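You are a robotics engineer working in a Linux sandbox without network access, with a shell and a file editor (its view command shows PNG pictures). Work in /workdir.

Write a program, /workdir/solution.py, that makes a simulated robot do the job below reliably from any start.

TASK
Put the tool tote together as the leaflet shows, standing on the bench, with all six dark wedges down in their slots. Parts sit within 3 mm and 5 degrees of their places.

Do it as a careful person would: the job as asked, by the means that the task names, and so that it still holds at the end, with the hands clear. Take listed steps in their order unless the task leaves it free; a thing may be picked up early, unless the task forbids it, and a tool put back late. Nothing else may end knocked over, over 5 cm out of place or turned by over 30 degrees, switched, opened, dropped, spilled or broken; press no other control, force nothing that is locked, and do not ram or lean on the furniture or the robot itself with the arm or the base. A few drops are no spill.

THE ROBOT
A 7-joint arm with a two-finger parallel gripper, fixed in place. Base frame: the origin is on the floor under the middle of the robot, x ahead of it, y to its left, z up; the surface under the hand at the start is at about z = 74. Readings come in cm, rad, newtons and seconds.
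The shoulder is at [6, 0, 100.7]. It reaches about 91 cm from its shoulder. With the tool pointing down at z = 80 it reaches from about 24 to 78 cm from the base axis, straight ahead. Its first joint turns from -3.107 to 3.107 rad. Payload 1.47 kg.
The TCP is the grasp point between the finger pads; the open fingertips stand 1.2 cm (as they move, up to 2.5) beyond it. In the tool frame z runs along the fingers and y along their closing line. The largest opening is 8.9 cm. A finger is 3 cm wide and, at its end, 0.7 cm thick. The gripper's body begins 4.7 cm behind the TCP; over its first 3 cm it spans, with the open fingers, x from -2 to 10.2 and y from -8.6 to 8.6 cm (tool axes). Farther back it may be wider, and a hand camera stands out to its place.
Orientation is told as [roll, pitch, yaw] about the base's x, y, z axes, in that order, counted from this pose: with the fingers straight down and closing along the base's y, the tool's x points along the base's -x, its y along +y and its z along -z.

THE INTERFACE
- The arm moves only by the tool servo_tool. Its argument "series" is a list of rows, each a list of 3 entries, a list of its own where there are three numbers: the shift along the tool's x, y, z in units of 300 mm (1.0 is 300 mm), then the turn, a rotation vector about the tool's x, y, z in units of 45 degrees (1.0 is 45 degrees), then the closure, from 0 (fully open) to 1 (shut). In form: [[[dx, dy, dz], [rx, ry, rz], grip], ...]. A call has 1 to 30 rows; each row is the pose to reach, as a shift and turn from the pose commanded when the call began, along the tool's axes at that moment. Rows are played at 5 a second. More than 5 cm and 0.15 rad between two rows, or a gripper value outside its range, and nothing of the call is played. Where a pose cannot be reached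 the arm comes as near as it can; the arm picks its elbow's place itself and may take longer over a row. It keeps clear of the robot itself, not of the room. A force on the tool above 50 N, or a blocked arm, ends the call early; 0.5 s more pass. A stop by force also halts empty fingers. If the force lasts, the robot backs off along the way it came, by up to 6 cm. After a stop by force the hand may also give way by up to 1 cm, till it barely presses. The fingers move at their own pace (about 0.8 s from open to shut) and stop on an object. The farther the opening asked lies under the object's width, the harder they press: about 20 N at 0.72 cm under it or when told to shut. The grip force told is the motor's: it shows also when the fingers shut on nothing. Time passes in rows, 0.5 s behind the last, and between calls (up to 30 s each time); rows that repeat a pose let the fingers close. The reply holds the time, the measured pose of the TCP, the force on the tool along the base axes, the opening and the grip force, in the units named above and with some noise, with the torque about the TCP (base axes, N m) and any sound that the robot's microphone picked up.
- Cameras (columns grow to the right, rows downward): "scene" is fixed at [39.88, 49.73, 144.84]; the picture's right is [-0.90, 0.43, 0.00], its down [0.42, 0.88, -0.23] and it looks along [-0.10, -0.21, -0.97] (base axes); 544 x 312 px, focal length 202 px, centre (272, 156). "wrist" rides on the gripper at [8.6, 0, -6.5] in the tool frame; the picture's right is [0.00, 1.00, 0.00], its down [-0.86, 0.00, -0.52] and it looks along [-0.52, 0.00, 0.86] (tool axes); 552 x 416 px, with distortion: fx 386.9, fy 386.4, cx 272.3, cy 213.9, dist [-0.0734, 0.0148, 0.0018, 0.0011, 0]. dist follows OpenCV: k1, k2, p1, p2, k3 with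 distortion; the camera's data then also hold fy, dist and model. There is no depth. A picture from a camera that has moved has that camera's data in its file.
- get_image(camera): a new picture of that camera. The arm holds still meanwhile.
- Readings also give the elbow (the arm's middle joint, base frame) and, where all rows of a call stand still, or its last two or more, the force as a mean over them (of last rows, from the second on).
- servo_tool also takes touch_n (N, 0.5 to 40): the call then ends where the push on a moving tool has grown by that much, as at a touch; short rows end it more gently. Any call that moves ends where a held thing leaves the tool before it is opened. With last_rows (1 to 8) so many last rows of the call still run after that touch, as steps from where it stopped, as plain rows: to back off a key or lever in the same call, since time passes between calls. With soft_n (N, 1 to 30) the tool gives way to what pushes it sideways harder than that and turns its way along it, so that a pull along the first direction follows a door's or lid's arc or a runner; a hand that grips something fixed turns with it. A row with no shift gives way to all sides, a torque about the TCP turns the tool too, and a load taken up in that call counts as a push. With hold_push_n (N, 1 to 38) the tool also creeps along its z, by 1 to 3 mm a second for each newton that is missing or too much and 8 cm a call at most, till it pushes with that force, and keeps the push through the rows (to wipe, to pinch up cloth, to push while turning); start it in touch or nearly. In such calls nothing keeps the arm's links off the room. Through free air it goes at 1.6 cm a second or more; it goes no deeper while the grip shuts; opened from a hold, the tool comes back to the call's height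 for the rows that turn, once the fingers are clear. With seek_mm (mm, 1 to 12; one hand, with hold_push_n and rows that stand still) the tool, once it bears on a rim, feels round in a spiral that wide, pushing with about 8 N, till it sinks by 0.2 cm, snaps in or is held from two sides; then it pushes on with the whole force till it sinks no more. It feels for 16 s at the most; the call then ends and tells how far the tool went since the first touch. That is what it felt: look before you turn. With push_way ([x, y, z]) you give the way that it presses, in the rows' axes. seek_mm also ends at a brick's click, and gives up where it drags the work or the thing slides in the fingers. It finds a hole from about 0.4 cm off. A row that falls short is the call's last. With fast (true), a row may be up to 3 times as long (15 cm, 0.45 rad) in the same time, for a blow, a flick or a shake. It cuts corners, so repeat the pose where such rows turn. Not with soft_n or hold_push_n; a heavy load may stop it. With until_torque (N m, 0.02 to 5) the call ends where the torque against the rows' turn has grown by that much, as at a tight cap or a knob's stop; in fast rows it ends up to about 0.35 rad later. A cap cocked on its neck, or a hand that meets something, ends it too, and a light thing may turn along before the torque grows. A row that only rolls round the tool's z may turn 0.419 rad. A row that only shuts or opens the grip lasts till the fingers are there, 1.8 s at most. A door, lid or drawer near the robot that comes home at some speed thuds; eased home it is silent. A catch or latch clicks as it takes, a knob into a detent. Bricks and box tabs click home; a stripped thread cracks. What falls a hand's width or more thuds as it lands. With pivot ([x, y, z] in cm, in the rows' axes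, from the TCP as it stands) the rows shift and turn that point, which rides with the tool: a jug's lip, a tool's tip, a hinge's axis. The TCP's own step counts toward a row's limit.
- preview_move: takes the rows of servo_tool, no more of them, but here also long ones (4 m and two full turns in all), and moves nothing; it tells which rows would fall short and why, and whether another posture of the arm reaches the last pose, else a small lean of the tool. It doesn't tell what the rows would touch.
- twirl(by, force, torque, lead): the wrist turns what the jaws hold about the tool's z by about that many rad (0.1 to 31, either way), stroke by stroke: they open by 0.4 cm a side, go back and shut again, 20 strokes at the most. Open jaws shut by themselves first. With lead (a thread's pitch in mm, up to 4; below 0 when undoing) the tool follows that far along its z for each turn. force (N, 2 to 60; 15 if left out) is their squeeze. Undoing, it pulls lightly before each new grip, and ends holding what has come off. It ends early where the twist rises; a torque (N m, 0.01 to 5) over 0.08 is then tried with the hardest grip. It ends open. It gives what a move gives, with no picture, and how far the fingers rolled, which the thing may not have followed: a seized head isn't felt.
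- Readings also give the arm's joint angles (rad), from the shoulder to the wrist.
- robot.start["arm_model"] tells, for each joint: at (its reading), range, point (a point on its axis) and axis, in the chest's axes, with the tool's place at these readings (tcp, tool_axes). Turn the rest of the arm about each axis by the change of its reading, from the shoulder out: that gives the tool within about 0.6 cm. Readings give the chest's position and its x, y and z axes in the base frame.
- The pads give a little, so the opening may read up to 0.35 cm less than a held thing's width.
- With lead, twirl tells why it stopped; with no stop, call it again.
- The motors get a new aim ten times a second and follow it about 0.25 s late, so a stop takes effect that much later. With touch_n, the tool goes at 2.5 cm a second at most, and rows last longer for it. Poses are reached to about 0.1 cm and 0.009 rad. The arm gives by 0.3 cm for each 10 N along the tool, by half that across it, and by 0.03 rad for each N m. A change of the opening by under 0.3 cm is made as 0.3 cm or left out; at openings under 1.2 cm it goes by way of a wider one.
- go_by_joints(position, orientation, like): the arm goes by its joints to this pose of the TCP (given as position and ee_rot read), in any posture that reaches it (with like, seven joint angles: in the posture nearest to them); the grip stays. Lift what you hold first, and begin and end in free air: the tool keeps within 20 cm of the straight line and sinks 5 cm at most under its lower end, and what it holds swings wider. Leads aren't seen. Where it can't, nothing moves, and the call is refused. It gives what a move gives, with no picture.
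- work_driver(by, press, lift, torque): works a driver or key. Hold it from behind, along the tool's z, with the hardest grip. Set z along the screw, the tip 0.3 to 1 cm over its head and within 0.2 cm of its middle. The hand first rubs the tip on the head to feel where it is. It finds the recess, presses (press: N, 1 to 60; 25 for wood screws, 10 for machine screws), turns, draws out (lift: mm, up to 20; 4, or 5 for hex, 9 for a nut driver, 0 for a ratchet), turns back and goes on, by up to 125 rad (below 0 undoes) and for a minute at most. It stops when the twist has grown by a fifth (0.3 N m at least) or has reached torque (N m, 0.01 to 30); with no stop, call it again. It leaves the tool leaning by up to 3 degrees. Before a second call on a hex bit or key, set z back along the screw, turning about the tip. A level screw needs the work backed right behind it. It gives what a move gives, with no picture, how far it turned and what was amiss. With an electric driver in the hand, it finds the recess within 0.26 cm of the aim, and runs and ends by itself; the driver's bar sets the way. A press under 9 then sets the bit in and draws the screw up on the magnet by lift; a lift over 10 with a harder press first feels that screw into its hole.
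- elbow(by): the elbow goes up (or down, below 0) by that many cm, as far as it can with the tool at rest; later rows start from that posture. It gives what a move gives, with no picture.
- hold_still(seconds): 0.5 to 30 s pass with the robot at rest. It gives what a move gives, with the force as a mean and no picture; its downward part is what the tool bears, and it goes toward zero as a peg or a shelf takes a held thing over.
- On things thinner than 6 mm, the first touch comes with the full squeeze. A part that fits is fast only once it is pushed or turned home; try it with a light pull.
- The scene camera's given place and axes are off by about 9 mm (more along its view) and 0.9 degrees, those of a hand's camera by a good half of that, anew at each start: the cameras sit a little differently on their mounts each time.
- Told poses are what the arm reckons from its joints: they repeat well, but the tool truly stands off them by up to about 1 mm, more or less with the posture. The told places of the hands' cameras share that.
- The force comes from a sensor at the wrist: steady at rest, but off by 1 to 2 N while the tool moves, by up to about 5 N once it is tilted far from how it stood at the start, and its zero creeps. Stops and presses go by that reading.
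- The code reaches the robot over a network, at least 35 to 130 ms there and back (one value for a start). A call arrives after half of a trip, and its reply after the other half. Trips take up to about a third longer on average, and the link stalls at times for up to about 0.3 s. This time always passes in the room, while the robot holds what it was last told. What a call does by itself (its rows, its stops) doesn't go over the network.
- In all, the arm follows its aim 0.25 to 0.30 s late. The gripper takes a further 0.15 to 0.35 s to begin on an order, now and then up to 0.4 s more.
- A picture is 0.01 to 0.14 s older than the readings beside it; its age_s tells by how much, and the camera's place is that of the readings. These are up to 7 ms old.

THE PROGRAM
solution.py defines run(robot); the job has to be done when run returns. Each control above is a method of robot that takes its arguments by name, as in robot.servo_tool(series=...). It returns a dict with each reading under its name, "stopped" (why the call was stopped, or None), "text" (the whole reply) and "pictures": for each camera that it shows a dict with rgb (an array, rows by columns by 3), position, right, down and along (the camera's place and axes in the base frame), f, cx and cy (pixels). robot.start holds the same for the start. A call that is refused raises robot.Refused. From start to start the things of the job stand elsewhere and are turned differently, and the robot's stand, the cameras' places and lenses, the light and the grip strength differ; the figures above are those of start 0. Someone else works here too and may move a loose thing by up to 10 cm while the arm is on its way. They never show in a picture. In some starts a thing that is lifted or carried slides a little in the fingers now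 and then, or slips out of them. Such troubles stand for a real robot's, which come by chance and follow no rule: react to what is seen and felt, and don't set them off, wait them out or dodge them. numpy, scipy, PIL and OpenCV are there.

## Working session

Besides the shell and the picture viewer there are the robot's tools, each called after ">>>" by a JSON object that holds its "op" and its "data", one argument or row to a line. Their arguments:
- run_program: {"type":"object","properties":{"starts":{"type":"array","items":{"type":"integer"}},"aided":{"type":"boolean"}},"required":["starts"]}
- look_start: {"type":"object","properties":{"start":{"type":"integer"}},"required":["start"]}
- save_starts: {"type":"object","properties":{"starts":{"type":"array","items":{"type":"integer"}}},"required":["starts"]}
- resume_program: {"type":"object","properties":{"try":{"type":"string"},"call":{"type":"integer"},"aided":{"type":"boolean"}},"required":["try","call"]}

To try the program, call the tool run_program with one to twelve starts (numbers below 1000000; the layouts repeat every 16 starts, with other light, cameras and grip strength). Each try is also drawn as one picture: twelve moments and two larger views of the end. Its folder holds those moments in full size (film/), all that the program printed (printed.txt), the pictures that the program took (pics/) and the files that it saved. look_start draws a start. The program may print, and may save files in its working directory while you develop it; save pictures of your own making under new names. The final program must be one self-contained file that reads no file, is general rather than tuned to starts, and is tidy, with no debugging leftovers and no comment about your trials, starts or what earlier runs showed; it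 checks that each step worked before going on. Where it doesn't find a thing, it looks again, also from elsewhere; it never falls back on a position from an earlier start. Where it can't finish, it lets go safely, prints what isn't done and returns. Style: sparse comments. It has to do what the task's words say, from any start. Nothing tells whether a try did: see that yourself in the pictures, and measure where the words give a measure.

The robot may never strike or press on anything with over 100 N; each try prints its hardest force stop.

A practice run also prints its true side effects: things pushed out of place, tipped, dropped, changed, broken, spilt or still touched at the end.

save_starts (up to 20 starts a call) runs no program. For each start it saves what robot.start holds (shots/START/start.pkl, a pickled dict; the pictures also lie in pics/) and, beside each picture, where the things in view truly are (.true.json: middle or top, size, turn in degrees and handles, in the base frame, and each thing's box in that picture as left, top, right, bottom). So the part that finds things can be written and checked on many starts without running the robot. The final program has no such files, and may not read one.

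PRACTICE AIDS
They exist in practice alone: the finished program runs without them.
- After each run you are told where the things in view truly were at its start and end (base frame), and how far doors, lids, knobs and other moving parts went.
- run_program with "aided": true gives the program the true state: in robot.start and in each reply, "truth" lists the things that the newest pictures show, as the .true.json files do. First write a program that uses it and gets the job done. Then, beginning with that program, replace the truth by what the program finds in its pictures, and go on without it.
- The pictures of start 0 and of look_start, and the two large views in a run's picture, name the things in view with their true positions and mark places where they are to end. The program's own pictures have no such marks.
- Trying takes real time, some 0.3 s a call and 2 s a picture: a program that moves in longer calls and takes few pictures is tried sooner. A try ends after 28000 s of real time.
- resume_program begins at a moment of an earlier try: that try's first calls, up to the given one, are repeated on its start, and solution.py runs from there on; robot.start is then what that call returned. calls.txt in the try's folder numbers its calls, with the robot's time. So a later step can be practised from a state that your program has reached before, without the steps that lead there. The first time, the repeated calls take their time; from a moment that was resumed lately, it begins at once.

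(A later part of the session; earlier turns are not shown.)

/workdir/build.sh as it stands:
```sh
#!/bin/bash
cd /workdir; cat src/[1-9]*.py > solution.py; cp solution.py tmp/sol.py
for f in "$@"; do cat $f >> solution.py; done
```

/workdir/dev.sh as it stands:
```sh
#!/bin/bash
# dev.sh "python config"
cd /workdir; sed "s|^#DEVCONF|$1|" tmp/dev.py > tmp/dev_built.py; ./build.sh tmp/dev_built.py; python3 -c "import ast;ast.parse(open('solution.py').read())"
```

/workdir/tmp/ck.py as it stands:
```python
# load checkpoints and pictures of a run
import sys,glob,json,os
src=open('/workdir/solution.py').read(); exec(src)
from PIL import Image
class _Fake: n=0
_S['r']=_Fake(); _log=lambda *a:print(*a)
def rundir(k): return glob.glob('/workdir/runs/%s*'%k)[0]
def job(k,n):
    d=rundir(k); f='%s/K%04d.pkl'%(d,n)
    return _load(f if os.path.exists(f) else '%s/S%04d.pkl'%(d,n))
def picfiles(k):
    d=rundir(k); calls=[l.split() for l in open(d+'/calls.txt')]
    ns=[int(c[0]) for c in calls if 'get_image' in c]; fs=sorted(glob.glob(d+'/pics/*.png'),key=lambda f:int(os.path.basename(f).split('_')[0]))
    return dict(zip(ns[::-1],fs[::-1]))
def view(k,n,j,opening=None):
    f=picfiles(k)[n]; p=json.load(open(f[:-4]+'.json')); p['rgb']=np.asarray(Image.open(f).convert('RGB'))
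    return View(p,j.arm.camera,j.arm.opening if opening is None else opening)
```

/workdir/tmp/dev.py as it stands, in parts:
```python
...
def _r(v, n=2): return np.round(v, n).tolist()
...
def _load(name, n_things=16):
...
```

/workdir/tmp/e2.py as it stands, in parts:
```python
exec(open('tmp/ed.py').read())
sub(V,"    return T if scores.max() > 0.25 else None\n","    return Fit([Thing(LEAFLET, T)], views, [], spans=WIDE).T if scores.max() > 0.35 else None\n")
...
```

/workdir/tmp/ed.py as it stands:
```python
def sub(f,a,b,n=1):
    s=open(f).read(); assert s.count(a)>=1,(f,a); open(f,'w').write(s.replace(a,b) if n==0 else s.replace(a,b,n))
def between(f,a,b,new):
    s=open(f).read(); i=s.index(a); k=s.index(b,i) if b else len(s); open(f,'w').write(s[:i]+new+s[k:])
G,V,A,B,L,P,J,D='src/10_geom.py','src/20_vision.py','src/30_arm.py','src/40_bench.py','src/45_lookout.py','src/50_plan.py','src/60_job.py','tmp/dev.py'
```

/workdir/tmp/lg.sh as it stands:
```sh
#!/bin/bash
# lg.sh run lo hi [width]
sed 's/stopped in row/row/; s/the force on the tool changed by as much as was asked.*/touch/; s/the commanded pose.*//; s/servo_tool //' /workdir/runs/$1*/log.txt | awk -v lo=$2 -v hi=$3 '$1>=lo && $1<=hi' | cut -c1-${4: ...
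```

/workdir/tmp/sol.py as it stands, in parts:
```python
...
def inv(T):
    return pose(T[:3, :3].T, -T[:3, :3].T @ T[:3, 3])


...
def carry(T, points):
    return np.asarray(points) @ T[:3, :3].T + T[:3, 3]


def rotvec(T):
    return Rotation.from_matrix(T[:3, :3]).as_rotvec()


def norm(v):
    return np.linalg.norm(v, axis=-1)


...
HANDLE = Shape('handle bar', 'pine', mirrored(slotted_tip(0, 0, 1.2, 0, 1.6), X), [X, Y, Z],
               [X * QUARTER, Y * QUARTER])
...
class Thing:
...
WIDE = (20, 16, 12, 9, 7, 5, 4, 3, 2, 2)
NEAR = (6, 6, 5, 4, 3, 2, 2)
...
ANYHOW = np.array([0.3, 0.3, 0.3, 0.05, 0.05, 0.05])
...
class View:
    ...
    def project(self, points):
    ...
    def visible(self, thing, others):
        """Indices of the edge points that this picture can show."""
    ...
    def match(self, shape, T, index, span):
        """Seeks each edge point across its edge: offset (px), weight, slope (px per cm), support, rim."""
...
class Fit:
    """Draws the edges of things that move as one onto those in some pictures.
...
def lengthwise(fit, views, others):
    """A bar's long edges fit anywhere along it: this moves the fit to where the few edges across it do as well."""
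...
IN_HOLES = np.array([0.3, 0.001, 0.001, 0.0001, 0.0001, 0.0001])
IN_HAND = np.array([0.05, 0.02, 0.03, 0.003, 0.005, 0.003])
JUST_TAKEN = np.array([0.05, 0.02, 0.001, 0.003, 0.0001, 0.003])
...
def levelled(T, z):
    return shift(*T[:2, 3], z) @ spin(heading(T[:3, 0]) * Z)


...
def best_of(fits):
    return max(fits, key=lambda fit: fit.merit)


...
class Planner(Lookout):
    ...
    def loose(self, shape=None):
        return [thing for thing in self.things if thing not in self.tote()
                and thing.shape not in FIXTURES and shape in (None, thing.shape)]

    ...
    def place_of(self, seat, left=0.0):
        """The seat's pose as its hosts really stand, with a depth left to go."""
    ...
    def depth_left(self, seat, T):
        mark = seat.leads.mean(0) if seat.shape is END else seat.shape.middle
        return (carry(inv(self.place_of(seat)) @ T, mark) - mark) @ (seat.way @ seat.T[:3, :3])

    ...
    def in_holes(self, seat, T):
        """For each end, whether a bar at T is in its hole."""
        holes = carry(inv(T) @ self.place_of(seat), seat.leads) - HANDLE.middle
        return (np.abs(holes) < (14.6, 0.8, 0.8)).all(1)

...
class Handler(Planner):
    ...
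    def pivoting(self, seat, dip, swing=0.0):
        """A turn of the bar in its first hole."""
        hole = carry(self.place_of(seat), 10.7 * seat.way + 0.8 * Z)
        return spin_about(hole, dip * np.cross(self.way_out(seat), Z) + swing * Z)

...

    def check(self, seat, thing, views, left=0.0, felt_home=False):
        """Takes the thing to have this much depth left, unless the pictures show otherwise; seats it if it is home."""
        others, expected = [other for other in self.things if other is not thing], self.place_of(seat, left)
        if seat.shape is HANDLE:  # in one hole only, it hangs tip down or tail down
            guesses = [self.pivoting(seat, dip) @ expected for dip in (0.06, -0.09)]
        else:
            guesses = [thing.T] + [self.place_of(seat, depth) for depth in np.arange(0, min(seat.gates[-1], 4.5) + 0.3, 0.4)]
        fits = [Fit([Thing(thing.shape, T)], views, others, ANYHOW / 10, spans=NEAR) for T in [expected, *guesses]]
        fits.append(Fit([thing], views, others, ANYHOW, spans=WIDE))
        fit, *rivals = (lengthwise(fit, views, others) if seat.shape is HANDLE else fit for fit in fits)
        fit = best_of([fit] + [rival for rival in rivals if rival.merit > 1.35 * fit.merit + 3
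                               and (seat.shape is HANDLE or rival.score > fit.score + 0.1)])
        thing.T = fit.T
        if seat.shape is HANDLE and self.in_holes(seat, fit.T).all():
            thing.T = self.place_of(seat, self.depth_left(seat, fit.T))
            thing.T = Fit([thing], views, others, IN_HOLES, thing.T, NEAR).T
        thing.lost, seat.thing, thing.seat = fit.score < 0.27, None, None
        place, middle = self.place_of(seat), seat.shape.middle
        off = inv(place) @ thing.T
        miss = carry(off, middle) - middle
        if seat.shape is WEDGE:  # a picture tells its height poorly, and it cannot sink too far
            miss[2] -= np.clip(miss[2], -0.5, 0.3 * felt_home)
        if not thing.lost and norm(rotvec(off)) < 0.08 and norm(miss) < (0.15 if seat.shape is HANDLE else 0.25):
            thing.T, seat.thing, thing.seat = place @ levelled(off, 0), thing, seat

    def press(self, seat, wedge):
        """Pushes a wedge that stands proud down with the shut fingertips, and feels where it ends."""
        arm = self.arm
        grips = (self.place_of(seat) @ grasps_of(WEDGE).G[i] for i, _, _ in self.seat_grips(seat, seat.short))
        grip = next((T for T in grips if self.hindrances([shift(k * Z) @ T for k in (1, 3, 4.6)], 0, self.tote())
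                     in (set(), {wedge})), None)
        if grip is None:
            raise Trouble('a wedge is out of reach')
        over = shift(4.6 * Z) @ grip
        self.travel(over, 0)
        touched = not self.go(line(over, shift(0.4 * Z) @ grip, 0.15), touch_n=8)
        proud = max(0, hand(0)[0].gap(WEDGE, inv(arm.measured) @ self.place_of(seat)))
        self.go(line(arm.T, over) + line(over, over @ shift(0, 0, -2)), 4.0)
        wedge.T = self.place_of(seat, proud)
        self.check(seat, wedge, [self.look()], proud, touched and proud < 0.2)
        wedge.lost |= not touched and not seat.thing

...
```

```bash
cd /workdir && bash tmp/lg.sh 028_start235 457 760 200
```

```text
 457 look  tote 0.67/325 [41.52, 33.21, 73.86]  
 457 check True False [0.03, -0.02, 0.0] [-0.0, -0.0, -0.0]
 457 == next divider done 8 clock 852.1 cpu 106
 457 take divider [16.8, 41.3, 75.9] G [-0.0, 0.0, 2.85] tilt 0.0 w 1.2 goal 0.0
 460 look  tote 0.00/0 [41.52, 33.21, 73.87]  
 463 look held 0.55/63 d[-0.05, -0.0, 0.02] r[-0.003, -0.004, -0.001] tote 0.00/0 [41.52, 33.21, 73.87]  
 463   opening 1.2
 463   route low 62 4 top 12.0
 468 look held 0.85/63 d[-0.05, 0.01, 0.0] r[0.001, -0.004, -0.0] left 7.92 miss [[-7.9, -3.2, -0.0], [-15.7, -2.9, 0.0]] rot [-0.001, -0.006, -0.073] tote 0.80/449 [41.51, 33.17, 73.85]  
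 468   route short 0 4 top 11.1
 470 look held 0.69/63 d[-0.05, 0.02, 0.01] r[0.002, -0.004, 0.0] left 4.90 miss [[-5.3, 1.2, -0.1], [-5.5, 1.2, 0.1]] rot [-0.002, 0.002, -0.002] tote 0.84/389 [41.52, 33.2, 73.87]  
 470 align 4.0 0
 472 look held 0.70/63 d[-0.05, 0.02, 0.01] r[0.002, -0.004, 0.0] left 4.58 miss [[-0.2, -0.6, -3.0], [-0.6, -0.4, 3.1]] rot [-0.058, -0.002, -0.004] tote 0.83/361 [41.53, 33.16, 73.87]  
 474 look held 0.76/63 d[-0.05, 0.02, 0.01] r[0.001, -0.004, 0.0] left 4.56 miss [[0.7, -1.6, -3.1], [0.1, -1.4, 3.2]] rot [-0.059, 0.002, -0.005] tote 0.84/318 [41.53, 33.17, 73.89]  
 476 look held 0.78/63 d[-0.05, 0.02, 0.01] r[0.001, -0.004, 0.0] left 4.55 miss [[0.5, -1.6, -3.1], [0.6, -1.4, 3.1]] rot [-0.058, 0.0, 0.001] tote 0.84/301 [41.52, 33.16, 73.89]  
 478 look held 0.75/63 d[-0.05, 0.02, 0.01] r[0.001, -0.004, 0.0] left 4.60 miss [[0.2, -1.6, -3.0], [0.1, -1.4, 3.0]] rot [-0.056, -0.004, -0.0] tote 0.87/302 [41.54, 33.16, 73.87]  
 486   creep True steps 7 of 0.66 F [-0.5, -0.5, -0.5, -0.3, -0.4, -0.4, -0.5, -0.5]
 490   creep False steps 3 of 0.4 F [-0.3, -0.3, -0.1, 1.3]
 496   creep True steps 5 of 0.54 F [0.2, 0.6, 0.6, 0.1, -0.3, 1.1]
 498 look held 0.82/61 d[-0.05, 0.01, 0.01] r[0.001, -0.004, 0.0] left 3.72 miss [[0.0, -0.5, -0.2], [-0.5, -0.5, 0.2]] rot [-0.003, 0.003, -0.005] tote 0.79/283 [41.45, 33.04, 73.87]  
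 498 advance 0.3
 500 look held 0.91/44 d[-0.05, 0.02, 0.01] r[0.002, -0.004, 0.001] left 1.74 miss [[-0.1, -0.2, -0.1], [-0.6, -0.2, 0.1]] rot [-0.002, 0.003, -0.005] tote 0.86/224 [41.43, 33.09, 73.88]  
 502 look held 0.86/32 d[-0.05, 0.02, 0.02] r[0.001, -0.004, 0.001] left 0.24 miss [[-0.2, -0.2, -0.1], [-0.6, -0.2, 0.1]] rot [-0.003, 0.004, -0.005] tote 0.86/186 [41.44, 33.07, 73.88]  
 507   creep False steps 4 of 0.7 F [-0.4, -0.4, -0.3, 0.5, 2.7]
 510 look  tote 0.86/420 [41.46, 33.09, 73.88]  
 510 check False False [-0.38, 0.12, 0.36] [0.006, -0.032, -0.011]
 510 == next divider done 8 clock 941.0 cpu 112
 510 take divider [39.5, 35.8, 80.2] G [-0.0, 0.0, 2.85] tilt 0.03 w 1.2 goal 0.0
 512 look  tote 0.83/389 [41.45, 33.1, 73.88]  
 515 look held 0.73/32 d[-0.04, -0.02, -0.08] r[-0.001, 0.005, -0.001] tote 0.82/177 [41.45, 33.11, 73.9]  
 515   opening 1.2
 515 advance 0.3
 517   creep False steps 1 of 0.7 F [-0.2, 2.1]
 520 look  tote 0.79/399 [41.45, 33.12, 73.89]  
 520 check False False [-0.58, 0.14, 0.49] [0.009, -0.028, -0.009]
 520 == next divider done 8 clock 954.9 cpu 113
 520 take divider [39.7, 36.0, 80.4] G [-0.0, 0.0, 2.85] tilt 0.03 w 1.2 goal 0.0
 522 look  tote 0.82/398 [41.45, 33.1, 73.88]  
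 525 look held 0.88/24 d[-0.75, 0.01, 0.28] r[0.0, 0.012, 0.001] tote 0.83/192 [41.49, 33.08, 73.89]  
 525   opening 1.2
 525   route low 6 4 top 11.7
 528 look held 0.91/57 d[-0.76, 0.04, 0.5] r[0.0, 0.046, -0.0] left 7.12 miss [[-1.7, -0.1, -0.7], [-1.8, -0.1, 0.7]] rot [-0.013, 0.004, -0.001] tote 0.83/432 [41.45, 33.11, 73.9]  
 528   route short 0 3 top 10.4
 530 look held 0.86/57 d[-0.75, 0.04, 0.6] r[0.002, 0.061, -0.001] left 4.75 miss [[-4.9, -0.1, -0.8], [-5.1, -0.1, 0.8]] rot [-0.016, -0.002, -0.001] tote 0.84/386 [41.46, 33.12, 73.89]  
 530 align 4.0 0
 532 look held 0.81/59 d[-0.53, -0.01, 0.19] r[-0.002, 0.023, -0.003] left 4.93 miss [[0.4, -2.8, -0.7], [0.6, -2.8, 0.7]] rot [-0.014, -0.003, 0.002] tote 0.85/361 [41.47, 33.1, 73.9]  
 534 look held 0.76/59 d[-0.53, -0.02, 0.19] r[-0.002, 0.023, -0.0] left 4.55 miss [[0.2, -1.4, -2.8], [-0.3, -1.2, 2.8]] rot [-0.052, 0.001, -0.004] tote 0.87/353 [41.47, 33.12, 73.89]  
 541   creep True steps 6 of 0.61 F [-0.2, -0.2, -0.1, -0.1, -0.3, -0.2, -0.1]
 545   creep False steps 3 of 0.4 F [-0.3, -0.5, 0.2, 1.7]
 551   creep True steps 5 of 0.54 F [0.0, 1.0, 1.3, 1.2, 1.2, 1.8]
 553 look held 0.87/57 d[-0.53, -0.02, 0.18] r[-0.002, 0.022, -0.001] left 3.78 miss [[0.3, -0.8, 0.0], [-0.2, -0.8, -0.0]] rot [0.001, 0.004, -0.004] tote 0.84/312 [41.4, 33.01, 73.88]  
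 553 advance 0.3
 555 look held 0.88/41 d[-0.53, -0.02, 0.21] r[-0.001, 0.025, -0.0] left 1.75 miss [[0.3, -1.1, -0.2], [-0.2, -1.1, 0.2]] rot [-0.003, 0.003, -0.005] tote 0.85/219 [41.41, 33.03, 73.88]  
 557 look held 0.83/29 d[-0.53, -0.0, 0.29] r[-0.0, 0.034, 0.0] left 0.26 miss [[0.2, -1.3, -0.6], [-0.3, -1.3, 0.6]] rot [-0.012, 0.003, -0.005] tote 0.85/186 [41.4, 33.01, 73.89]  
 560   creep False steps 2 of 0.7 F [-0.4, 1.3, 4.0]
 563 look  tote 0.85/388 [41.41, 33.02, 73.87]  
 563 check False False [-0.15, 0.08, 0.28] [-0.001, 0.009, -0.011]
 563 == next divider done 8 clock 1013.1 cpu 118
 563 take divider [39.2, 35.5, 80.1] G [-0.0, 0.0, 2.85] tilt 0.01 w 1.2 goal 0.0
 565 look  tote 0.85/399 [41.44, 33.04, 73.86]  
 568 look held 0.80/34 d[0.03, -0.03, -0.01] r[-0.001, 0.009, -0.002] tote 0.88/175 [41.39, 33.01, 73.87]  
 568   opening 1.2
 568 advance 0.3
 570   creep False steps 1 of 0.7 F [0.1, 2.6]
 573 look  tote 0.85/396 [41.41, 33.02, 73.89]  
 573 check False False [-0.1, 0.07, 0.27] [-0.002, 0.025, -0.008]
 573 == next divider done 8 clock 1026.9 cpu 120
 573 take divider [39.2, 35.5, 80.2] G [-0.0, 0.0, 2.85] tilt 0.03 w 1.2 goal 0.0
 575 look  tote 0.85/397 [41.4, 33.04, 73.88]  
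 578 look held 0.89/32 d[-0.16, -0.01, -0.01] r[-0.0, -0.034, -0.0] tote 0.87/186 [41.42, 33.02, 73.89]  
 578   opening 1.2
 578 advance 0.3
 581   creep False steps 2 of 0.7 F [-0.0, 1.9, 2.9]
 584 look  tote 0.85/407 [41.42, 33.04, 73.9]  
 584 check True False [-0.02, 0.03, 0.0] [0.0, 0.0, -0.001]
 584 == next divider done 9 clock 1042.5 cpu 121
 584 take divider [79.0, 8.4, 75.9] G [0.47, 0.0, 3.14] tilt 0.26 w 1.2 goal [65.0, 11.0, 73.9]
 588 look  tote 0.00/0 [41.42, 33.04, 73.87]  
 591 look held 0.81/81 d[0.18, -0.01, -0.32] r[-0.002, -0.007, -0.004] tote 0.00/0 [41.42, 33.04, 73.87]  
 591   opening 1.2
 591 set_down
 591   route low 24 2 top 2.5
 595 look held 0.82/81 d[0.17, -0.01, -0.28] r[-0.001, -0.011, -0.002] tote 0.00/0 [41.42, 33.04, 73.87]  
 599   creep False steps 2 of 2.5 F [-0.1, -0.3, 1.0]
 602 look  tote 0.00/0 [41.42, 33.04, 73.87]  
 602 == next divider done 9 clock 1078.5 cpu 124
 602 take divider [65.0, 11.1, 75.9] G [-0.0, 0.0, 2.85] tilt 0.0 w 1.2 goal 0.0
 604 look  tote 0.00/0 [41.42, 33.04, 73.87]  
 607 look held 0.94/63 d[-0.06, 0.02, 0.08] r[0.001, 0.002, -0.001] tote 0.00/0 [41.42, 33.04, 73.87]  
 607   opening 1.2
 607   route low 48 4 top 12.0
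 611 look held 0.88/63 d[-0.06, 0.01, 0.08] r[0.001, 0.002, -0.001] left 8.11 miss [[6.1, -12.5, -0.0], [5.8, -12.5, 0.0]] rot [-0.001, -0.003, -0.003] tote 0.81/476 [41.43, 33.0, 73.9]  
 611   route short 0 4 top 11.4
 613 look held 0.76/63 d[-0.06, 0.01, 0.08] r[0.002, 0.002, -0.001] left 4.94 miss [[4.8, 0.3, -0.1], [4.4, 0.3, 0.1]] rot [-0.002, -0.003, -0.004] tote 0.80/435 [41.42, 33.04, 73.88]  
 613 align 4.0 0
 615 look held 0.66/63 d[-0.06, 0.02, 0.08] r[0.003, 0.002, -0.001] left 4.59 miss [[0.2, -2.0, -2.9], [-0.2, -1.8, 3.0]] rot [-0.055, -0.006, -0.003] tote 0.79/400 [41.4, 33.07, 73.91]  
 622   creep True steps 6 of 0.65 F [-0.2, 0.2, 0.2, 0.2, 0.2, 0.0, 0.1]
 626   creep False steps 3 of 0.4 F [-0.6, -0.4, -0.4, 0.4]
 632   creep True steps 5 of 0.54 F [0.1, -0.0, -0.2, 0.6, 0.7, 1.3]
 634 look held 0.77/61 d[-0.06, 0.02, 0.08] r[0.001, 0.002, -0.0] left 3.80 miss [[-0.7, 0.6, 0.2], [-0.6, 0.6, -0.2]] rot [0.003, 0.002, 0.001] tote 0.80/386 [41.37, 33.03, 73.87]  
 634 advance 0.3
 636 look held 0.91/45 d[-0.06, 0.02, 0.08] r[0.002, 0.002, 0.0] left 1.78 miss [[-0.4, 0.5, 0.1], [-0.2, 0.5, -0.1]] rot [0.003, 0.001, 0.001] tote 0.84/241 [41.38, 33.01, 73.86]  
 638 look held 0.88/32 d[-0.06, 0.03, 0.09] r[0.001, 0.002, 0.001] left 0.29 miss [[-0.6, 0.1, 0.2], [-0.5, 0.1, -0.2]] rot [0.003, 0.002, 0.001] tote 0.90/162 [41.35, 33.0, 73.88]  
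 644   creep False steps 5 of 0.7 F [0.2, 0.0, -0.1, 0.3, 2.0, 4.7]
 647 look  tote 0.85/459 [41.39, 33.03, 73.88]  
 647 check False False [0.25, -0.15, 0.29] [-0.006, 0.022, -0.004]
 647 == next divider done 9 clock 1148.6 cpu 128
 647 take divider [44.0, 30.6, 80.2] G [-0.0, 0.0, 2.85] tilt 0.02 w 1.2 goal 0.0
 649 look  tote 0.87/450 [41.37, 33.02, 73.86]  
 652 look held 0.79/32 d[0.04, -0.02, 0.02] r[-0.0, 0.003, -0.001] tote 0.88/144 [41.36, 33.02, 73.89]  
 652   opening 1.2
 652 advance 0.3
 654   creep False steps 1 of 0.7 F [0.7, 2.8]
 657 look  tote 0.87/456 [41.37, 33.03, 73.87]  
 657 check False False [0.47, -0.17, 0.43] [-0.01, 0.035, -0.005]
 657 == next divider done 9 clock 1162.6 cpu 130
 657 take divider [44.2, 30.8, 80.3] G [-0.0, 0.0, 2.85] tilt 0.04 w 1.2 goal 0.0
 659 look  tote 0.87/455 [41.38, 33.02, 73.87]  
 662 look held 0.68/33 d[-0.0, -0.02, -0.01] r[-0.001, 0.004, -0.002] tote 0.90/150 [41.36, 32.99, 73.87]  
 662   opening 1.2
 662   route short 0 5 top 8.9
 663 look held 0.73/32 d[0.0, 0.01, 0.19] r[0.0, 0.004, 0.001] left 0.24 miss [[-0.2, -5.6, 1.7], [-0.5, -5.5, -1.7]] rot [0.032, 0.008, -0.003] tote 0.89/153 [41.35, 32.99, 73.87]  
 663   route short 0 5 top 8.9
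 665 look held 0.57/64 d[-0.0, 0.02, 0.28] r[0.001, 0.004, 0.002] left 4.83 miss [[1.4, -3.2, 0.2], [3.5, -3.2, -0.2]] rot [0.004, -0.002, 0.02] tote 0.62/403 [40.94, 32.97, 73.88]  
 665 align 4.0 0
 667 look held 0.43/64 d[-0.0, 0.02, 0.3] r[0.0, 0.004, 0.003] left 4.66 miss [[-0.4, -1.2, -3.0], [-0.7, -1.0, 3.1]] rot [-0.057, -0.003, -0.003] tote 0.71/421 [40.9, 33.01, 73.82]  
 669 look held 0.84/60 d[-0.48, -0.01, 0.17] r[-0.002, 0.018, -0.002] left 4.70 miss [[0.4, 2.8, -3.5], [1.1, 3.0, 3.6]] rot [-0.067, -0.001, 0.007] tote 0.71/436 [40.9, 33.01, 73.84]  
 671 look held 0.75/60 d[-0.47, -0.02, 0.16] r[-0.002, 0.016, 0.0] left 4.49 miss [[0.3, -1.1, -2.8], [0.4, -0.9, 2.8]] rot [-0.053, 0.002, 0.0] tote 0.71/418 [40.93, 33.0, 73.85]  
 678   creep True steps 6 of 0.55 F [-0.2, 0.0, 0.2, 0.2, -0.1, 0.1, 0.2]
 682   creep False steps 3 of 0.4 F [-0.7, -0.7, -0.2, 1.7]
 687   creep False steps 4 of 0.54 F [-0.2, 0.7, 0.6, 1.5, 3.0]
 688 look held 0.77/60 d[-0.48, -0.02, 0.17] r[-0.002, 0.018, 0.0] left 3.66 miss [[0.8, -0.0, -3.2], [1.2, 0.2, 3.3]] rot [-0.06, 0.001, 0.004] tote 0.72/357 [40.94, 32.99, 73.87]  
 688 withdraw
 689 align 4.0 1
 691 look held 0.76/60 d[-0.48, -0.02, 0.18] r[-0.002, 0.018, 0.0] left 4.56 miss [[-0.3, -2.9, -2.8], [0.8, -2.8, 2.9]] rot [-0.053, -0.003, 0.01] tote 0.69/383 [40.88, 32.93, 73.91]  
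 693 look held 0.73/60 d[-0.48, -0.02, 0.17] r[-0.002, 0.017, 0.0] left 4.60 miss [[-0.4, -1.6, -3.1], [-0.2, -1.4, 3.2]] rot [-0.059, -0.001, 0.002] tote 0.66/389 [40.86, 32.93, 73.88]  
 695 look held 0.76/60 d[-0.48, -0.02, 0.17] r[-0.002, 0.017, 0.0] left 4.52 miss [[0.0, -1.5, -3.1], [-0.1, -1.3, 3.2]] rot [-0.059, 0.001, -0.001] tote 0.69/391 [40.86, 32.91, 73.89]  
 702   creep True steps 6 of 0.58 F [-0.2, -0.3, -0.3, -0.3, -0.1, -0.5, -0.3]
 706   creep False steps 3 of 0.4 F [-0.7, -0.7, -0.6, 1.0]
 711   creep False steps 4 of 0.54 F [0.3, 1.2, 1.6, 2.5, 3.4]
 712 look held 0.76/60 d[-0.47, -0.02, 0.17] r[-0.002, 0.017, 0.0] left 3.76 miss [[-0.1, 0.1, -3.5], [-0.3, 0.4, 3.6]] rot [-0.066, 0.001, -0.003] tote 0.65/331 [40.86, 32.89, 73.89]  
 712 withdraw
 713 align 4.0 2
 715 look held 0.78/60 d[-0.48, -0.02, 0.18] r[-0.002, 0.018, 0.0] left 4.54 miss [[-0.1, -3.4, -3.0], [1.3, -3.2, 3.1]] rot [-0.057, -0.002, 0.014] tote 0.69/362 [40.79, 32.81, 73.89]  
 717 look held 0.72/60 d[-0.47, -0.02, 0.17] r[-0.002, 0.017, 0.0] left 4.56 miss [[0.8, -1.5, -2.8], [0.5, -1.3, 2.8]] rot [-0.053, -0.002, -0.003] tote 0.64/390 [40.81, 32.78, 73.88]  
 721   creep False steps 3 of 0.62 F [-0.1, -0.0, 0.0, 1.4]
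 722 look held 0.77/60 d[-0.47, -0.02, 0.17] r[-0.002, 0.017, 0.0] left 4.41 miss [[0.4, -1.4, -2.7], [0.2, -1.2, 2.7]] rot [-0.051, -0.001, -0.002] tote 0.67/383 [40.79, 32.83, 73.89]  
 722 withdraw
 723 align 4.0 3
 725 look held 0.77/60 d[-0.47, -0.02, 0.17] r[-0.002, 0.017, 0.0] left 4.54 miss [[-0.4, -2.0, -3.0], [-0.6, -1.8, 3.1]] rot [-0.056, -0.001, -0.002] tote 0.65/386 [40.79, 32.82, 73.9]  
 732   creep True steps 6 of 0.6 F [-0.2, 0.2, 0.1, 0.1, 0.1, 0.1, 0.1]
 737   creep False steps 4 of 0.4 F [-0.6, -0.6, -0.6, -0.5, 1.7]
 742   creep False steps 4 of 0.54 F [-0.1, 1.2, 1.4, 1.4, 2.9]
 743 look held 0.75/60 d[-0.47, -0.02, 0.16] r[-0.002, 0.017, 0.0] left 3.72 miss [[-0.6, 0.1, -3.3], [0.2, 0.3, 3.4]] rot [-0.062, -0.003, 0.008] tote 0.67/320 [40.78, 32.77, 73.89]  
 743 withdraw
 744 TROUBLE the divider does not enter
 745 look held 0.71/60 d[-0.47, -0.02, 0.16] r[-0.002, 0.017, 0.0] left 4.73 miss [[-0.3, -0.2, -3.0], [0.5, 0.0, 3.0]] rot [-0.056, -0.002, 0.008] tote 0.62/405 [40.74, 32.69, 73.91]  
 745 set_down
 745   route low 51 2 top 12.3
 750 look held 0.90/60 d[-0.48, -0.01, 0.19] r[-0.003, 0.019, -0.0] left -1.56 miss [[-180.2, 36.4, -0.1], [-171.7, 36.7, 0.0]] rot [-0.001, 0.002, 0.079] tote 0.71/64 [40.7, 32.53, 73.85]  
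 754   creep False steps 2 of 2.5 F [0.2, 0.3, 1.6]
 757 look  tote 0.57/158 [40.77, 32.56, 73.87]  
 757 == next divider done 9 clock 1307.7 cpu 141
 757 take divider [51.5, 14.0, 75.9] G [-0.0, 0.0, 2.85] tilt 0.0 w 1.2 goal 0.0
 759 look  tote 0.72/139 [40.78, 32.54, 73.87]  
```

```bash
cd /workdir && grep -n "^class Fit" -A75 src/20_vision.py; grep -n "^NEAR\|^WIDE\|^ANYHOW\|^ON_BENCH" src/*.py; grep -n "check" tmp/dev.py; grep -h "check " runs/028_*/log.txt | awk '{print $3,$4}' | sort | uniq -c
```

```text
173:class Fit:
174-    """Draws the edges of things that move as one onto those in some pictures.
175-
176-    spread holds what is known beforehand: three shifts and three turns, about the axes of the pose `about`.
177-    """
178-
179-    def __init__(self, things, views, others, spread=ON_BENCH, about=None, spans=(6, 5, 4, 3, 2, 2), move=np.eye(4)):
180-        about = shift(things[0].T[:3, 3]) if about is None else about
181-        others = [other for other in others if other not in things]
182-        back, stiffness = inv(about), np.diag(np.asarray(spread, float) ** -2)
183-        for step, span in enumerate(spans):
184-            if step in (0, len(spans) - 2):
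185-                group = [Thing(thing.shape, move @ thing.T) for thing in things]
186-                seen = [(view, thing, view.visible(moved, others + group))
187-                        for view in views for thing, moved in zip(things, group)]
188-            so_far = back @ move @ about
189-            H, g = stiffness.copy(), -stiffness @ np.r_[so_far[:3, 3], rotvec(so_far)]
190-            support, rims = [np.zeros(0)], [np.zeros(0, bool)]
191-            for view, thing, index in seen:
192-                if len(index) > 3:
193-                    offset, weight, slope, good, rim = view.match(thing.shape, move @ thing.T, index, span)
194-                    slope = slope @ about[:3, :3]
195-                    J = np.c_[slope, np.cross(carry(back @ move @ thing.T, thing.shape.edges[index]), slope)]
196-                    H += J.T @ (J * weight[:, None])
197-                    g += J.T @ (weight * offset)
198-                    support.append(good)
199-                    rims.append(rim)
200-            change = np.linalg.solve(H, g)
201-            move = rigid(about @ shift(change[:3]) @ spin(change[3:]) @ back @ move)
202-        support, rims = np.concatenate(support), np.concatenate(rims)
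203-        self.move, self.T = move, rigid(move @ things[0].T)
204-        self.count, self.total = rims.sum(), support.sum()
205-        self.score = support[rims].sum() / (self.count + 3)
206-        self.merit = self.total * self.score
207-
208-
209-def lengthwise(fit, views, others):
210-    """A bar's long edges fit anywhere along it: this moves the fit to where the few edges across it do as well."""
211-    others = [other for other in others if other.shape is not HANDLE]
212-
213-    def evidence(offset):
214-        bar, total = Thing(HANDLE, fit.T @ shift(offset * X)), -min(10, 12 * abs(offset))
215-        for view in views:
216-            index = view.visible(bar, others)
217-            if len(index):
218-                *_, support, rim = view.match(HANDLE, bar.T, index, 2)
219-                across = np.abs(HANDLE.along[index, 0]) < 0.5
220-                total += (support[across] - 0.3).sum() + 0.3 * (support[rim & ~across] - 0.45).sum()
221-        return total
222-
223-    if fit.count < 20 or evidence(0) > 40 * len(views):
224-        return fit
225-    offset = max(np.arange(-75, 76) * 0.06, key=evidence)
226-    return Fit([Thing(HANDLE, fit.T @ shift(offset * X))], views, others, ANYHOW / 10, spans=(3, 2, 2)) if offset else fit
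227-
228-
229-def bench_colour(colours):
230-    """The commonest warm colour among these."""
231-    colours = colours[(colours[:, 0] > -0.05) & (colours[:, 1] > 0.02)]
232-    colours = colours[::max(1, len(colours) // 1500)] / [0.015, 0.02, 0.25]
233-    near = norm(colours[:, None] - colours) < 1.5
234-    return np.float32(np.median(colours[near[near.sum(1).argmax()]], 0) * [0.015, 0.02, 0.25])
235-
236-
237-def calibrate(camera, things, views, spans):
238-    """Fits the camera's offset together with the things' places. Returns how far the bench's height moved."""
239-    rise = 0.0
240-    for span in spans:
241-        n = 7 + 3 * len(things)
242-        H, g = np.diag(np.r_[[4.0] * 3, [1e4] * 3, 4.0, np.ones(n - 7)]), np.zeros(n)
243-        for view, (k, thing) in itertools.product(views, enumerate(things)):
244-            index = view.visible(thing, things)
245-            if len(index) < 10:
246-                continue
247-            offset, weight, slope, _, _ = view.match(thing.shape, thing.T, index, span)
248-            points = carry(thing.T, thing.shape.edges[index])
src/20_vision.py:18:WIDE = (20, 16, 12, 9, 7, 5, 4, 3, 2, 2)
src/20_vision.py:19:NEAR = (6, 6, 5, 4, 3, 2, 2)
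src/20_vision.py:21:ON_BENCH = np.array([3, 3, 0.02, 0.0005, 0.0005, 0.5])
src/20_vision.py:22:ANYHOW = np.array([0.3, 0.3, 0.3, 0.05, 0.05, 0.05])
110:_wrap(Job, 'check', None, lambda j, o, s, t, *a: _log('check', bool(s.thing), t.lost, _r((inv(j.bottom.T @ s.T) @ t.T)[:3, 3]), _r(rotvec(inv(j.bottom.T @ s.T) @ t.T), 3)))
    115 False False
      1 False True
    353 True False
```

```bash
cd /workdir && cat > tmp/e1.py <<'EOF'
exec(open('tmp/ed.py').read())
between(J,'    def check(self, seat, thing, views','    def press(','''    def check(self, seat, thing, views, left=0.0, felt_home=False):
        """Takes the thing to have this much depth left, unless the pictures show otherwise; seats it if it is home."""
        others, expected = [other for other in self.things if other is not thing], self.place_of(seat, left)
        if seat.shape is HANDLE:  # in one hole only, it hangs tip down or tail down
            guesses = [self.pivoting(seat, dip) @ expected for dip in (0.06, -0.09)]
        else:
            guesses = [self.place_of(seat, depth) for depth in np.arange(0, min(seat.gates[-1], 4.5) + 0.3, 0.4)]
        spread = GUIDED if seat.way[2] else ANYHOW / 10
        fits = [Fit([Thing(thing.shape, T)], views, others, spread, spans=NEAR) for T in [expected, *guesses]]
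        fits += [Fit([thing], views, others, ANYHOW / 10, spans=NEAR)] if seat.shape is not HANDLE else []
        fits += [Fit([thing], views, others, ANYHOW, spans=WIDE)]
        fit, *rivals = (lengthwise(fit, views, others) if seat.shape is HANDLE else fit for fit in fits)
        fit = best_of([fit] + [rival for rival in rivals if rival.merit > 1.35 * fit.merit + 3
                               and (seat.shape is HANDLE or rival.score > fit.score + 0.1)])
        thing.T = fit.T
        if seat.shape is HANDLE and self.in_holes(seat, fit.T).all():
            thing.T = self.place_of(seat, self.depth_left(seat, fit.T))
            thing.T = Fit([thing], views, others, IN_HOLES, thing.T, NEAR).T
        thing.lost, seat.thing, thing.seat = fit.score < 0.27, None, None
        place, middle = self.place_of(seat), seat.shape.middle
        off = inv(place) @ thing.T
        miss = carry(off, middle) - middle
        if seat.way[2]:  # it cannot sink too far, and the hand tells its height better than a picture
            miss[2] -= np.clip(miss[2], -0.5, 0.3 * felt_home)
        if not thing.lost and norm(rotvec(off)) < 0.08 and norm(miss) < (0.15 if seat.shape is HANDLE else 0.25):
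            thing.T, seat.thing, thing.seat = place @ levelled(off, 0), thing, seat

''')
sub(L,'''IN_HAND =''','''GUIDED = np.array([0.004, 0.004, 0.1, 0.0003, 0.0003, 0.001])
IN_HAND =''')
EOF
python3 tmp/e1.py && ./dev.sh "MAX_TROUBLE=10" && cat > tmp/b11.py <<'EOF'
exec(open('/workdir/tmp/ck.py').read())
import re
_log=lambda *a:0
for d in sorted(glob.glob('/workdir/runs/028_*')):
    k=os.path.basename(d); L=open(d+'/log.txt').read().splitlines(); pf=picfiles(k)
    for i,l in enumerate(L):
        m=re.match(r'\s*(\d+) check (\w+) (\w+) (\[.*?\])',l)
        if not m or not re.match(r'\s*%s look'%m[1],L[i-1]): continue
        n=int(m[1]); f='%s/S%04d.pkl'%(d,n)
        if not os.path.exists(f): continue
        j=_load(f); seat=j.target
        if seat is None or not seat.way[2]: continue
        thing=seat.thing or min(j.loose(seat.shape),key=lambda t:norm(t.middle-j.place_of(seat)[:3,3]))
        p=max(q for q in pf if q<=n); v=view(k,p,j)
        j.check(seat,thing,[v],0)
        off=inv(j.place_of(seat))@thing.T
        f0=Fit([Thing(thing.shape,j.place_of(seat))],[v],[t for t in j.things if t is not thing],GUIDED,spans=NEAR)
        print(k[-3:],n,seat.shape.name,seat.step,m[2],m[4],'->',bool(seat.thing),_r(off[:3,3]),'guided',_r((inv(j.place_of(seat))@f0.T)[:3,3]),_r(f0.score),f0.count)
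EOF
export OMP_NUM_THREADS=1; time python3 tmp/b11.py > tmp/o.txt; grep -c . tmp/o.txt; grep False tmp/o.txt; awk '{print $3}' tmp/o.txt | sort | uniq -c; grep -v False tmp/o.txt | awk 'NR%5==0'
```

```text
148
234 883 wedge 5 False [0.02, 0.01, -0.23] -> True [-0.0, 0.0, 0.0] guided [-0.0, 0.0, -0.16] 0.76 50
234 887 wedge 5 False [0.04, 0.0, -0.26] -> True [-0.15, 0.08, 0.0] guided [-0.0, -0.0, -0.17] 0.66 48
234 891 wedge 5 False [0.12, -0.05, -0.24] -> True [-0.0, -0.0, 0.0] guided [-0.0, -0.0, -0.19] 0.83 48
234 895 wedge 5 False [0.05, -0.03, -0.27] -> True [-0.14, 0.04, 0.0] guided [-0.0, -0.0, -0.15] 0.65 48
234 899 wedge 5 False [0.11, -0.06, -0.29] -> True [-0.07, -0.02, 0.0] guided [-0.0, -0.0, -0.14] 0.66 48
234 903 wedge 5 False [0.09, -0.04, -0.29] -> True [-0.09, -0.01, -0.0] guided [-0.0, -0.0, -0.15] 0.69 48
234 907 wedge 5 False [0.15, -0.05, -0.25] -> True [-0.0, -0.0, 0.0] guided [-0.0, -0.0, -0.15] 0.82 48
234 911 wedge 5 False [0.16, -0.03, -0.23] -> True [-0.0, 0.0, 0.0] guided [-0.0, 0.0, -0.13] 0.8 48
234 915 wedge 5 False [0.11, -0.05, -0.28] -> True [0.0, 0.0, 0.0] guided [0.0, 0.0, -0.12] 0.79 50
235 510 divider 3 False [-0.38, 0.12, 0.36] -> True [-0.0, 0.0, 0.0] guided [-0.0, 0.0, 0.12] 0.82 93
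235 520 divider 3 False [-0.58, 0.14, 0.49] -> False [-0.6, 0.04, 0.49] guided [-0.0, 0.0, 0.1] 0.6 88
235 563 divider 3 False [-0.15, 0.08, 0.28] -> True [-0.08, -0.03, 0.0] guided [-0.0, -0.0, -0.0] 0.75 85
235 573 divider 3 False [-0.1, 0.07, 0.27] -> True [-0.0, 0.0, -0.0] guided [-0.0, 0.0, -0.02] 0.9 72
235 647 divider 3 False [0.25, -0.15, 0.29] -> False [0.27, -0.03, 0.29] guided [0.0, -0.0, 0.02] 0.71 93
235 657 divider 3 False [0.47, -0.17, 0.43] -> False [0.5, -0.03, 0.43] guided [0.0, -0.0, -0.03] 0.61 89
235 1279 divider 3 True [0.03, 0.05, -0.0] -> False [0.11, 0.04, 0.3] guided [-0.0, 0.0, 0.04] 0.66 76
235 1524 wedge 5 False [-0.02, -0.19, -0.25] -> True [0.02, -0.13, 0.0] guided [0.0, 0.0, 0.04] 0.71 42
236 201 wedge 1 False [0.16, -0.11, 0.24] -> True [-0.0, -0.0, 0.0] guided [-0.0, -0.0, 0.02] 0.54 51
237 257 wedge 1 False [0.18, -0.1, 0.22] -> True [0.0, 0.0, 0.0] guided [0.0, 0.0, 0.01] 0.49 72
237 327 wedge 1 False [0.2, -0.1, 0.28] -> False [0.25, -0.15, 0.19] guided [0.0, -0.0, 0.01] 0.46 54
238 323 wedge 1 False [0.22, 0.04, 0.36] -> True [-0.0, -0.0, 0.0] guided [-0.0, -0.0, 0.02] 0.48 48
238 845 wedge 5 True [0.03, -0.06, 0.01] -> False [-8.28, -9.0, -12.76] guided [0.0, 0.0, 0.0] 0.0 0
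238 908 wedge 5 True [0.02, -0.06, 0.0] -> False [-8.3, -9.02, -12.73] guided [0.0, 0.0, 0.0] 0.0 0
241 501 wedge 1 True [0.22, -0.1, 0.0] -> False [0.0, 0.0, 0.0] guided [0.0, 0.0, 0.0] 0.0 0
242 264 wedge 1 False [0.5, 0.03, 0.42] -> True [0.0, 0.0, 0.0] guided [0.0, 0.0, 0.0] 0.44 50
242 945 wedge 5 False [-0.0, -0.0, 1.98] -> False [0.0, 0.0, 0.0] guided [0.0, 0.0, 0.0] 0.0 0
243 367 wedge 1 False [0.37, 0.15, 0.4] -> True [-0.0, -0.0, 0.0] guided [-0.0, -0.0, -0.01] 0.49 66
243 853 wedge 5 False [-0.02, 0.03, -0.26] -> True [0.03, 0.0, 0.0] guided [0.0, -0.0, -0.05] 0.75 56
243 857 wedge 5 False [0.03, 0.0, -0.32] -> True [0.11, -0.02, 0.0] guided [0.0, -0.0, -0.05] 0.74 55
243 861 wedge 5 False [-0.07, 0.05, -0.3] -> True [-0.02, 0.03, 0.0] guided [0.0, -0.0, -0.06] 0.69 55
243 865 wedge 5 False [-0.03, 0.02, -0.33] -> True [0.03, 0.01, 0.0] guided [0.0, -0.0, -0.03] 0.58 55
243 869 wedge 5 False [0.0, -0.04, -0.34] -> True [0.05, -0.06, -0.0] guided [0.0, -0.0, -0.07] 0.71 55
243 873 wedge 5 False [-0.02, -0.06, -0.33] -> True [0.04, -0.08, 0.0] guided [-0.0, -0.0, -0.06] 0.6 55
243 877 wedge 5 False [-0.1, 0.0, -0.31] -> True [-0.05, -0.0, 0.0] guided [-0.0, -0.0, -0.1] 0.68 52
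243 881 wedge 5 False [-0.02, -0.03, -0.33] -> True [0.04, -0.04, 0.0] guided [-0.0, -0.0, -0.12] 0.63 52
243 885 wedge 5 False [-0.04, -0.06, -0.27] -> True [0.04, -0.07, 0.0] guided [-0.0, -0.0, -0.13] 0.59 52
243 889 wedge 5 False [-0.07, -0.09, -0.32] -> True [-0.01, -0.08, 0.0] guided [-0.0, -0.0, -0.13] 0.6 52
243 893 wedge 5 False [-0.07, -0.06, -0.32] -> True [-0.01, -0.04, 0.0] guided [-0.0, -0.0, -0.14] 0.6 52
243 897 wedge 5 False [-0.14, -0.07, -0.32] -> True [-0.09, -0.05, 0.0] guided [-0.0, -0.0, -0.14] 0.57 52
243 901 wedge 5 False [-0.09, -0.11, -0.31] -> True [-0.04, -0.09, 0.0] guided [-0.0, -0.0, -0.14] 0.59 52
243 905 wedge 5 False [-0.09, -0.08, -0.29] -> True [-0.04, -0.05, 0.0] guided [-0.0, -0.0, -0.12] 0.55 52
243 909 wedge 5 False [-0.03, -0.06, -0.3] -> True [0.02, -0.03, 0.0] guided [-0.0, -0.0, -0.13] 0.59 52
243 913 wedge 5 False [-0.01, -0.13, -0.29] -> True [0.06, -0.11, -0.0] guided [-0.0, -0.0, -0.14] 0.62 52
243 917 wedge 5 False [-0.08, -0.04, -0.32] -> True [-0.03, -0.01, 0.0] guided [-0.0, -0.0, -0.14] 0.58 52
243 921 wedge 5 False [-0.06, -0.1, -0.31] -> True [0.0, -0.09, 0.0] guided [-0.0, -0.0, -0.14] 0.53 52
243 925 wedge 5 False [-0.05, -0.04, -0.29] -> True [-0.01, -0.01, 0.0] guided [-0.0, -0.0, -0.15] 0.6 52
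243 929 wedge 5 False [-0.11, -0.08, -0.28] -> True [-0.06, -0.05, 0.0] guided [-0.0, -0.0, -0.16] 0.55 52
243 933 wedge 5 False [-0.05, -0.1, -0.31] -> True [0.0, -0.08, 0.0] guided [-0.0, -0.0, -0.17] 0.53 52
243 937 wedge 5 False [-0.19, -0.04, -0.3] -> True [-0.14, -0.0, 0.0] guided [-0.0, -0.0, -0.19] 0.66 51
243 941 wedge 5 False [-0.13, -0.09, -0.31] -> True [-0.0, -0.0, 0.0] guided [-0.0, -0.0, -0.2] 0.75 50
     28 divider
     22 side
     98 wedge
234 446 side 2 True [-0.03, 0.01, 0.0] -> True [0.0, 0.0, 0.0] guided [0.0, 0.0, 0.05] 0.76 144
235 238 wedge 1 True [-0.02, -0.01, 0.0] -> True [-0.0, -0.0, -0.0] guided [-0.0, -0.0, 0.06] 0.69 42
235 457 side 2 True [0.03, -0.02, 0.0] -> True [-0.0, 0.0, 0.0] guided [-0.0, 0.0, 0.02] 0.9 224
236 271 wedge 1 True [-0.01, -0.01, 0.0] -> True [-0.0, -0.0, 0.0] guided [-0.0, -0.0, 0.02] 0.74 67
236 531 divider 3 True [0.01, -0.04, -0.0] -> True [0.0, -0.0, 0.0] guided [0.0, -0.0, 0.02] 0.82 82
237 373 wedge 1 True [0.03, -0.02, 0.0] -> True [0.05, -0.03, 0.0] guided [0.0, -0.0, -0.08] 0.63 51
237 775 wedge 5 True [0.02, 0.02, -0.01] -> True [0.0, 0.0, 0.0] guided [0.0, 0.0, 0.07] 0.91 58
238 423 side 2 True [-0.01, 0.0, -0.0] -> True [-0.08, 0.06, 0.0] guided [-0.0, -0.0, 0.1] 0.62 139
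239 224 wedge 1 True [0.25, -0.04, 0.0] -> True [0.0, 0.0, 0.0] guided [0.0, 0.0, 0.01] 0.65 57
239 448 side 2 True [-0.06, -0.07, 0.0] -> True [-0.0, -0.01, -0.0] guided [-0.0, -0.01, 0.04] 0.79 143
241 412 wedge 1 True [-0.02, -0.01, 0.0] -> True [-0.0, -0.0, 0.0] guided [-0.0, -0.0, 0.06] 0.63 66
241 1009 divider 3 True [0.02, 0.07, -0.01] -> True [0.09, 0.01, 0.0] guided [0.0, 0.0, 0.02] 0.62 76
242 300 wedge 1 True [0.0, -0.0, -0.0] -> True [0.0, -0.0, 0.0] guided [0.0, -0.0, 0.0] 0.48 73
242 624 divider 3 True [-0.01, -0.01, -0.0] -> True [0.0, -0.0, 0.0] guided [0.0, -0.0, 0.02] 0.81 158
243 371 wedge 1 True [0.0, 0.0, 0.0] -> True [0.0, 0.0, 0.0] guided [0.0, 0.0, -0.02] 0.46 73
243 816 wedge 5 True [0.07, -0.05, -0.01] -> True [0.0, 0.0, 0.0] guided [0.0, 0.0, 0.06] 0.85 54
244 442 side 2 True [0.01, 0.01, 0.0] -> True [0.0, 0.01, 0.0] guided [0.0, 0.01, 0.02] 0.78 154
245 299 wedge 1 True [-0.0, 0.02, 0.0] -> True [-0.0, 0.0, 0.0] guided [-0.0, 0.0, 0.02] 0.58 66
245 506 side 2 True [-0.09, 0.04, 0.0] -> True [-0.0, -0.0, 0.0] guided [-0.0, -0.0, 0.09] 0.88 230
real	0m35.248s
user	0m34.824s
sys	0m0.292s
```

```bash
cd /workdir && cat > tmp/e1.py <<'EOF'
exec(open('tmp/ed.py').read())
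between(J,'''        spread = GUIDED if''','''        thing.T = fit.T
        if seat.shape is HANDLE and self.in_holes''','''        fits = [Fit([Thing(thing.shape, T)], views, others, GUIDED if seat.way[2] else ANYHOW / 10, spans=NEAR)
                for T in [expected, *guesses]]
        for spread, spans in (ANYHOW / 10, NEAR), (ANYHOW, WIDE):
            fit = Fit([thing], views, others, spread, spans=spans)
            on_way = carry(self.place_of(seat, self.depth_left(seat, fit.T)), thing.shape.hull)
            if not seat.way[2] or norm(carry(fit.T, thing.shape.hull) - on_way).max() > 0.8:
                fits.append(fit)
        fit, *rivals = (lengthwise(fit, views, others) if seat.shape is HANDLE else fit for fit in fits)
        fit = best_of([fit] + [rival for rival in rivals if rival.merit > 1.35 * fit.merit + 3
                               and (seat.shape is HANDLE or rival.score > fit.score + 0.1)])
''')
EOF
python3 tmp/e1.py && ./dev.sh "MAX_TROUBLE=10" && export OMP_NUM_THREADS=1; time python3 tmp/b11.py > tmp/o.txt; grep -c . tmp/o.txt; grep -e '-> False' tmp/o.txt;  sed 's/.*guided//' tmp/o.txt | awk '{print $4}' | sort -n | head -20 | tr '\n' ' '; bash tmp/lg.sh 028_start242 0 3000 170 | grep -n "TROUBLE\|== next" | sed -n 12,60p
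```

```text
148
235 520 divider 3 False [-0.58, 0.14, 0.49] -> False [-0.73, 0.04, 0.54] guided [-0.0, 0.0, 0.1] 0.6 88
235 647 divider 3 False [0.25, -0.15, 0.29] -> False [-0.0, -0.0, 0.35] guided [0.0, -0.0, 0.02] 0.71 93
235 657 divider 3 False [0.47, -0.17, 0.43] -> False [0.58, -0.04, 0.47] guided [0.0, -0.0, -0.03] 0.61 89
238 845 wedge 5 True [0.03, -0.06, 0.01] -> False [-8.28, -9.0, -12.76] guided [0.0, 0.0, 0.0] 0.0 0
238 908 wedge 5 True [0.02, -0.06, 0.0] -> False [-8.3, -9.02, -12.73] guided [0.0, 0.0, 0.0] 0.0 0
241 501 wedge 1 True [0.22, -0.1, 0.0] -> False [0.0, 0.0, 0.0] guided [0.0, 0.0, 0.0] 0.0 0
241 1009 divider 3 True [0.02, 0.07, -0.01] -> False [-0.0, 0.0, 0.46] guided [0.0, 0.0, 0.02] 0.62 76
242 945 wedge 5 False [-0.0, -0.0, 1.98] -> False [0.0, 0.0, 0.0] guided [0.0, 0.0, 0.0] 0.0 0
0.0 0.0 0.0 0.0 0.28 0.35 0.39 0.41 0.43 0.44 0.46 0.46 0.48 0.48 0.48 0.49 0.49 0.49 0.5 0.5 150: 337 == next side done 6 clock 660.7 cpu 95
176: 400 == next side done 7 clock 767.9 cpu 99
186: 422 == next side done 7 clock 814.0 cpu 102
211: 480 == next divider done 8 clock 903.3 cpu 111
242: 553 == next divider done 9 clock 1013.2 cpu 118
252: 574 == next divider done 9 clock 1060.1 cpu 121
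275: 624 == next handle bar done 10 clock 1136.2 cpu 126
279: 630 TROUBLE the fingers met something
280: 630 == next handle bar done 10 clock 1154.4 cpu 127
298: 659 == next handle bar done 10 clock 1223.9 cpu 143
323: 699 == next handle bar done 10 clock 1291.4 cpu 155
324: 699 TROUBLE no handle bar can be brought to its place
325: 699 == next handle bar done 10 clock 1291.4 cpu 155
326: 699 TROUBLE no handle bar can be brought to its place
327: 699 == next handle bar done 10 clock 1291.4 cpu 155
328: 699 TROUBLE no handle bar can be brought to its place
336: 715 == next handle bar done 10 clock 1328.0 cpu 162
361: 749 == next handle bar done 10 clock 1387.8 cpu 167
388: 792 == next handle bar done 10 clock 1462.5 cpu 180
411: 827 == next handle bar done 10 clock 1521.6 cpu 192
419: 838 == next wedge done 11 clock 1552.1 cpu 200
436: 878 == next wedge done 12 clock 1614.9 cpu 205
462: 934 == next wedge done 12 clock 1717.9 cpu 225
465: 937 TROUBLE stopped on the way
466: 937 == next wedge done 12 clock 1743.6 cpu 225
469: 940 TROUBLE stopped on the way
470: 940 == next wedge done 12 clock 1751.6 cpu 225
475: 945 == next wedge done 12 clock 1762.7 cpu 227
506: 995 TROUBLE stopped on the way
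507: 995 == next wedge done 12 clock 1974.6 cpu 307
510: 998 TROUBLE stopped on the way
520:1014 == next wedge done 12 clock 2018.5 cpu 324
522:1014 TROUBLE the wedge cannot be moved
523:1014 == next wedge done 12 clock 2018.5 cpu 338
525:1014 TROUBLE the wedge cannot be moved
526:1014 == next wedge done 12 clock 2018.5 cpu 352
528:1014 TROUBLE the wedge cannot be moved
real	0m42.970s
user	0m41.806s
sys	0m0.445s
```

```bash
cd /workdir && cat > tmp/b12.py <<'EOF'
exec(open('/workdir/tmp/ck.py').read())
_log=lambda *a:0
ims=[]
for k,n in ('028_start235',647),('028_start241',1009):
    j=_load(rundir(k)+'/S%04d.pkl'%n); seat=j.target
    thing=seat.thing or min(j.loose(seat.shape),key=lambda t:norm(t.middle-j.place_of(seat)[:3,3]))
    v=view(k,n,j); others=[t for t in j.things if t is not thing]
    for d in 0,0.4,0.8:
        f=Fit([Thing(thing.shape,j.place_of(seat,d))],[v],others,GUIDED,spans=NEAR)
        print(k,d,_r(j.depth_left(seat,f.T)),_r(f.score),f.count,_r(f.total),_r(f.merit))
        if d<0.5:
            im=cv2.resize(v.image[...,::-1].astype(np.uint8),None,fx=3,fy=3,interpolation=cv2.INTER_CUBIC)
            t=Thing(thing.shape,f.T); idx=v.visible(t,others); *_,sup,rim=v.match(t.shape,t.T,idx,2)
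            P=(v.project(carry(t.T,t.shape.edges[idx]))[0]*3+1).round().astype(int)
            for p,s,r in zip(P,sup,rim): cv2.circle(im,tuple(map(int,p)),3 if r else 2,(0,255,0) if s>0.5 else (0,0,255),-1)
            c=P.mean(0).astype(int); x0=int(np.clip(c[0]-200,0,im.shape[1]-400)); y0=int(np.clip(c[1]-450,0,im.shape[0]-900))
            ims.append(im[y0:y0+900,x0:x0+400])
cv2.imwrite('tmp/v.png',np.hstack(ims))
EOF
export OMP_NUM_THREADS=1; python3 tmp/b12.py
```

```text
028_start235 0 0.02 0.71 93 136.0 96.55
028_start235 0.4 0.35 0.83 98 179.54 148.71
028_start235 0.8 0.49 0.78 101 176.86 137.75
028_start241 0 0.02 0.62 76 109.88 67.66
028_start241 0.4 0.46 0.77 84 123.26 94.83
028_start241 0.8 0.65 0.76 87 118.57 90.25
```

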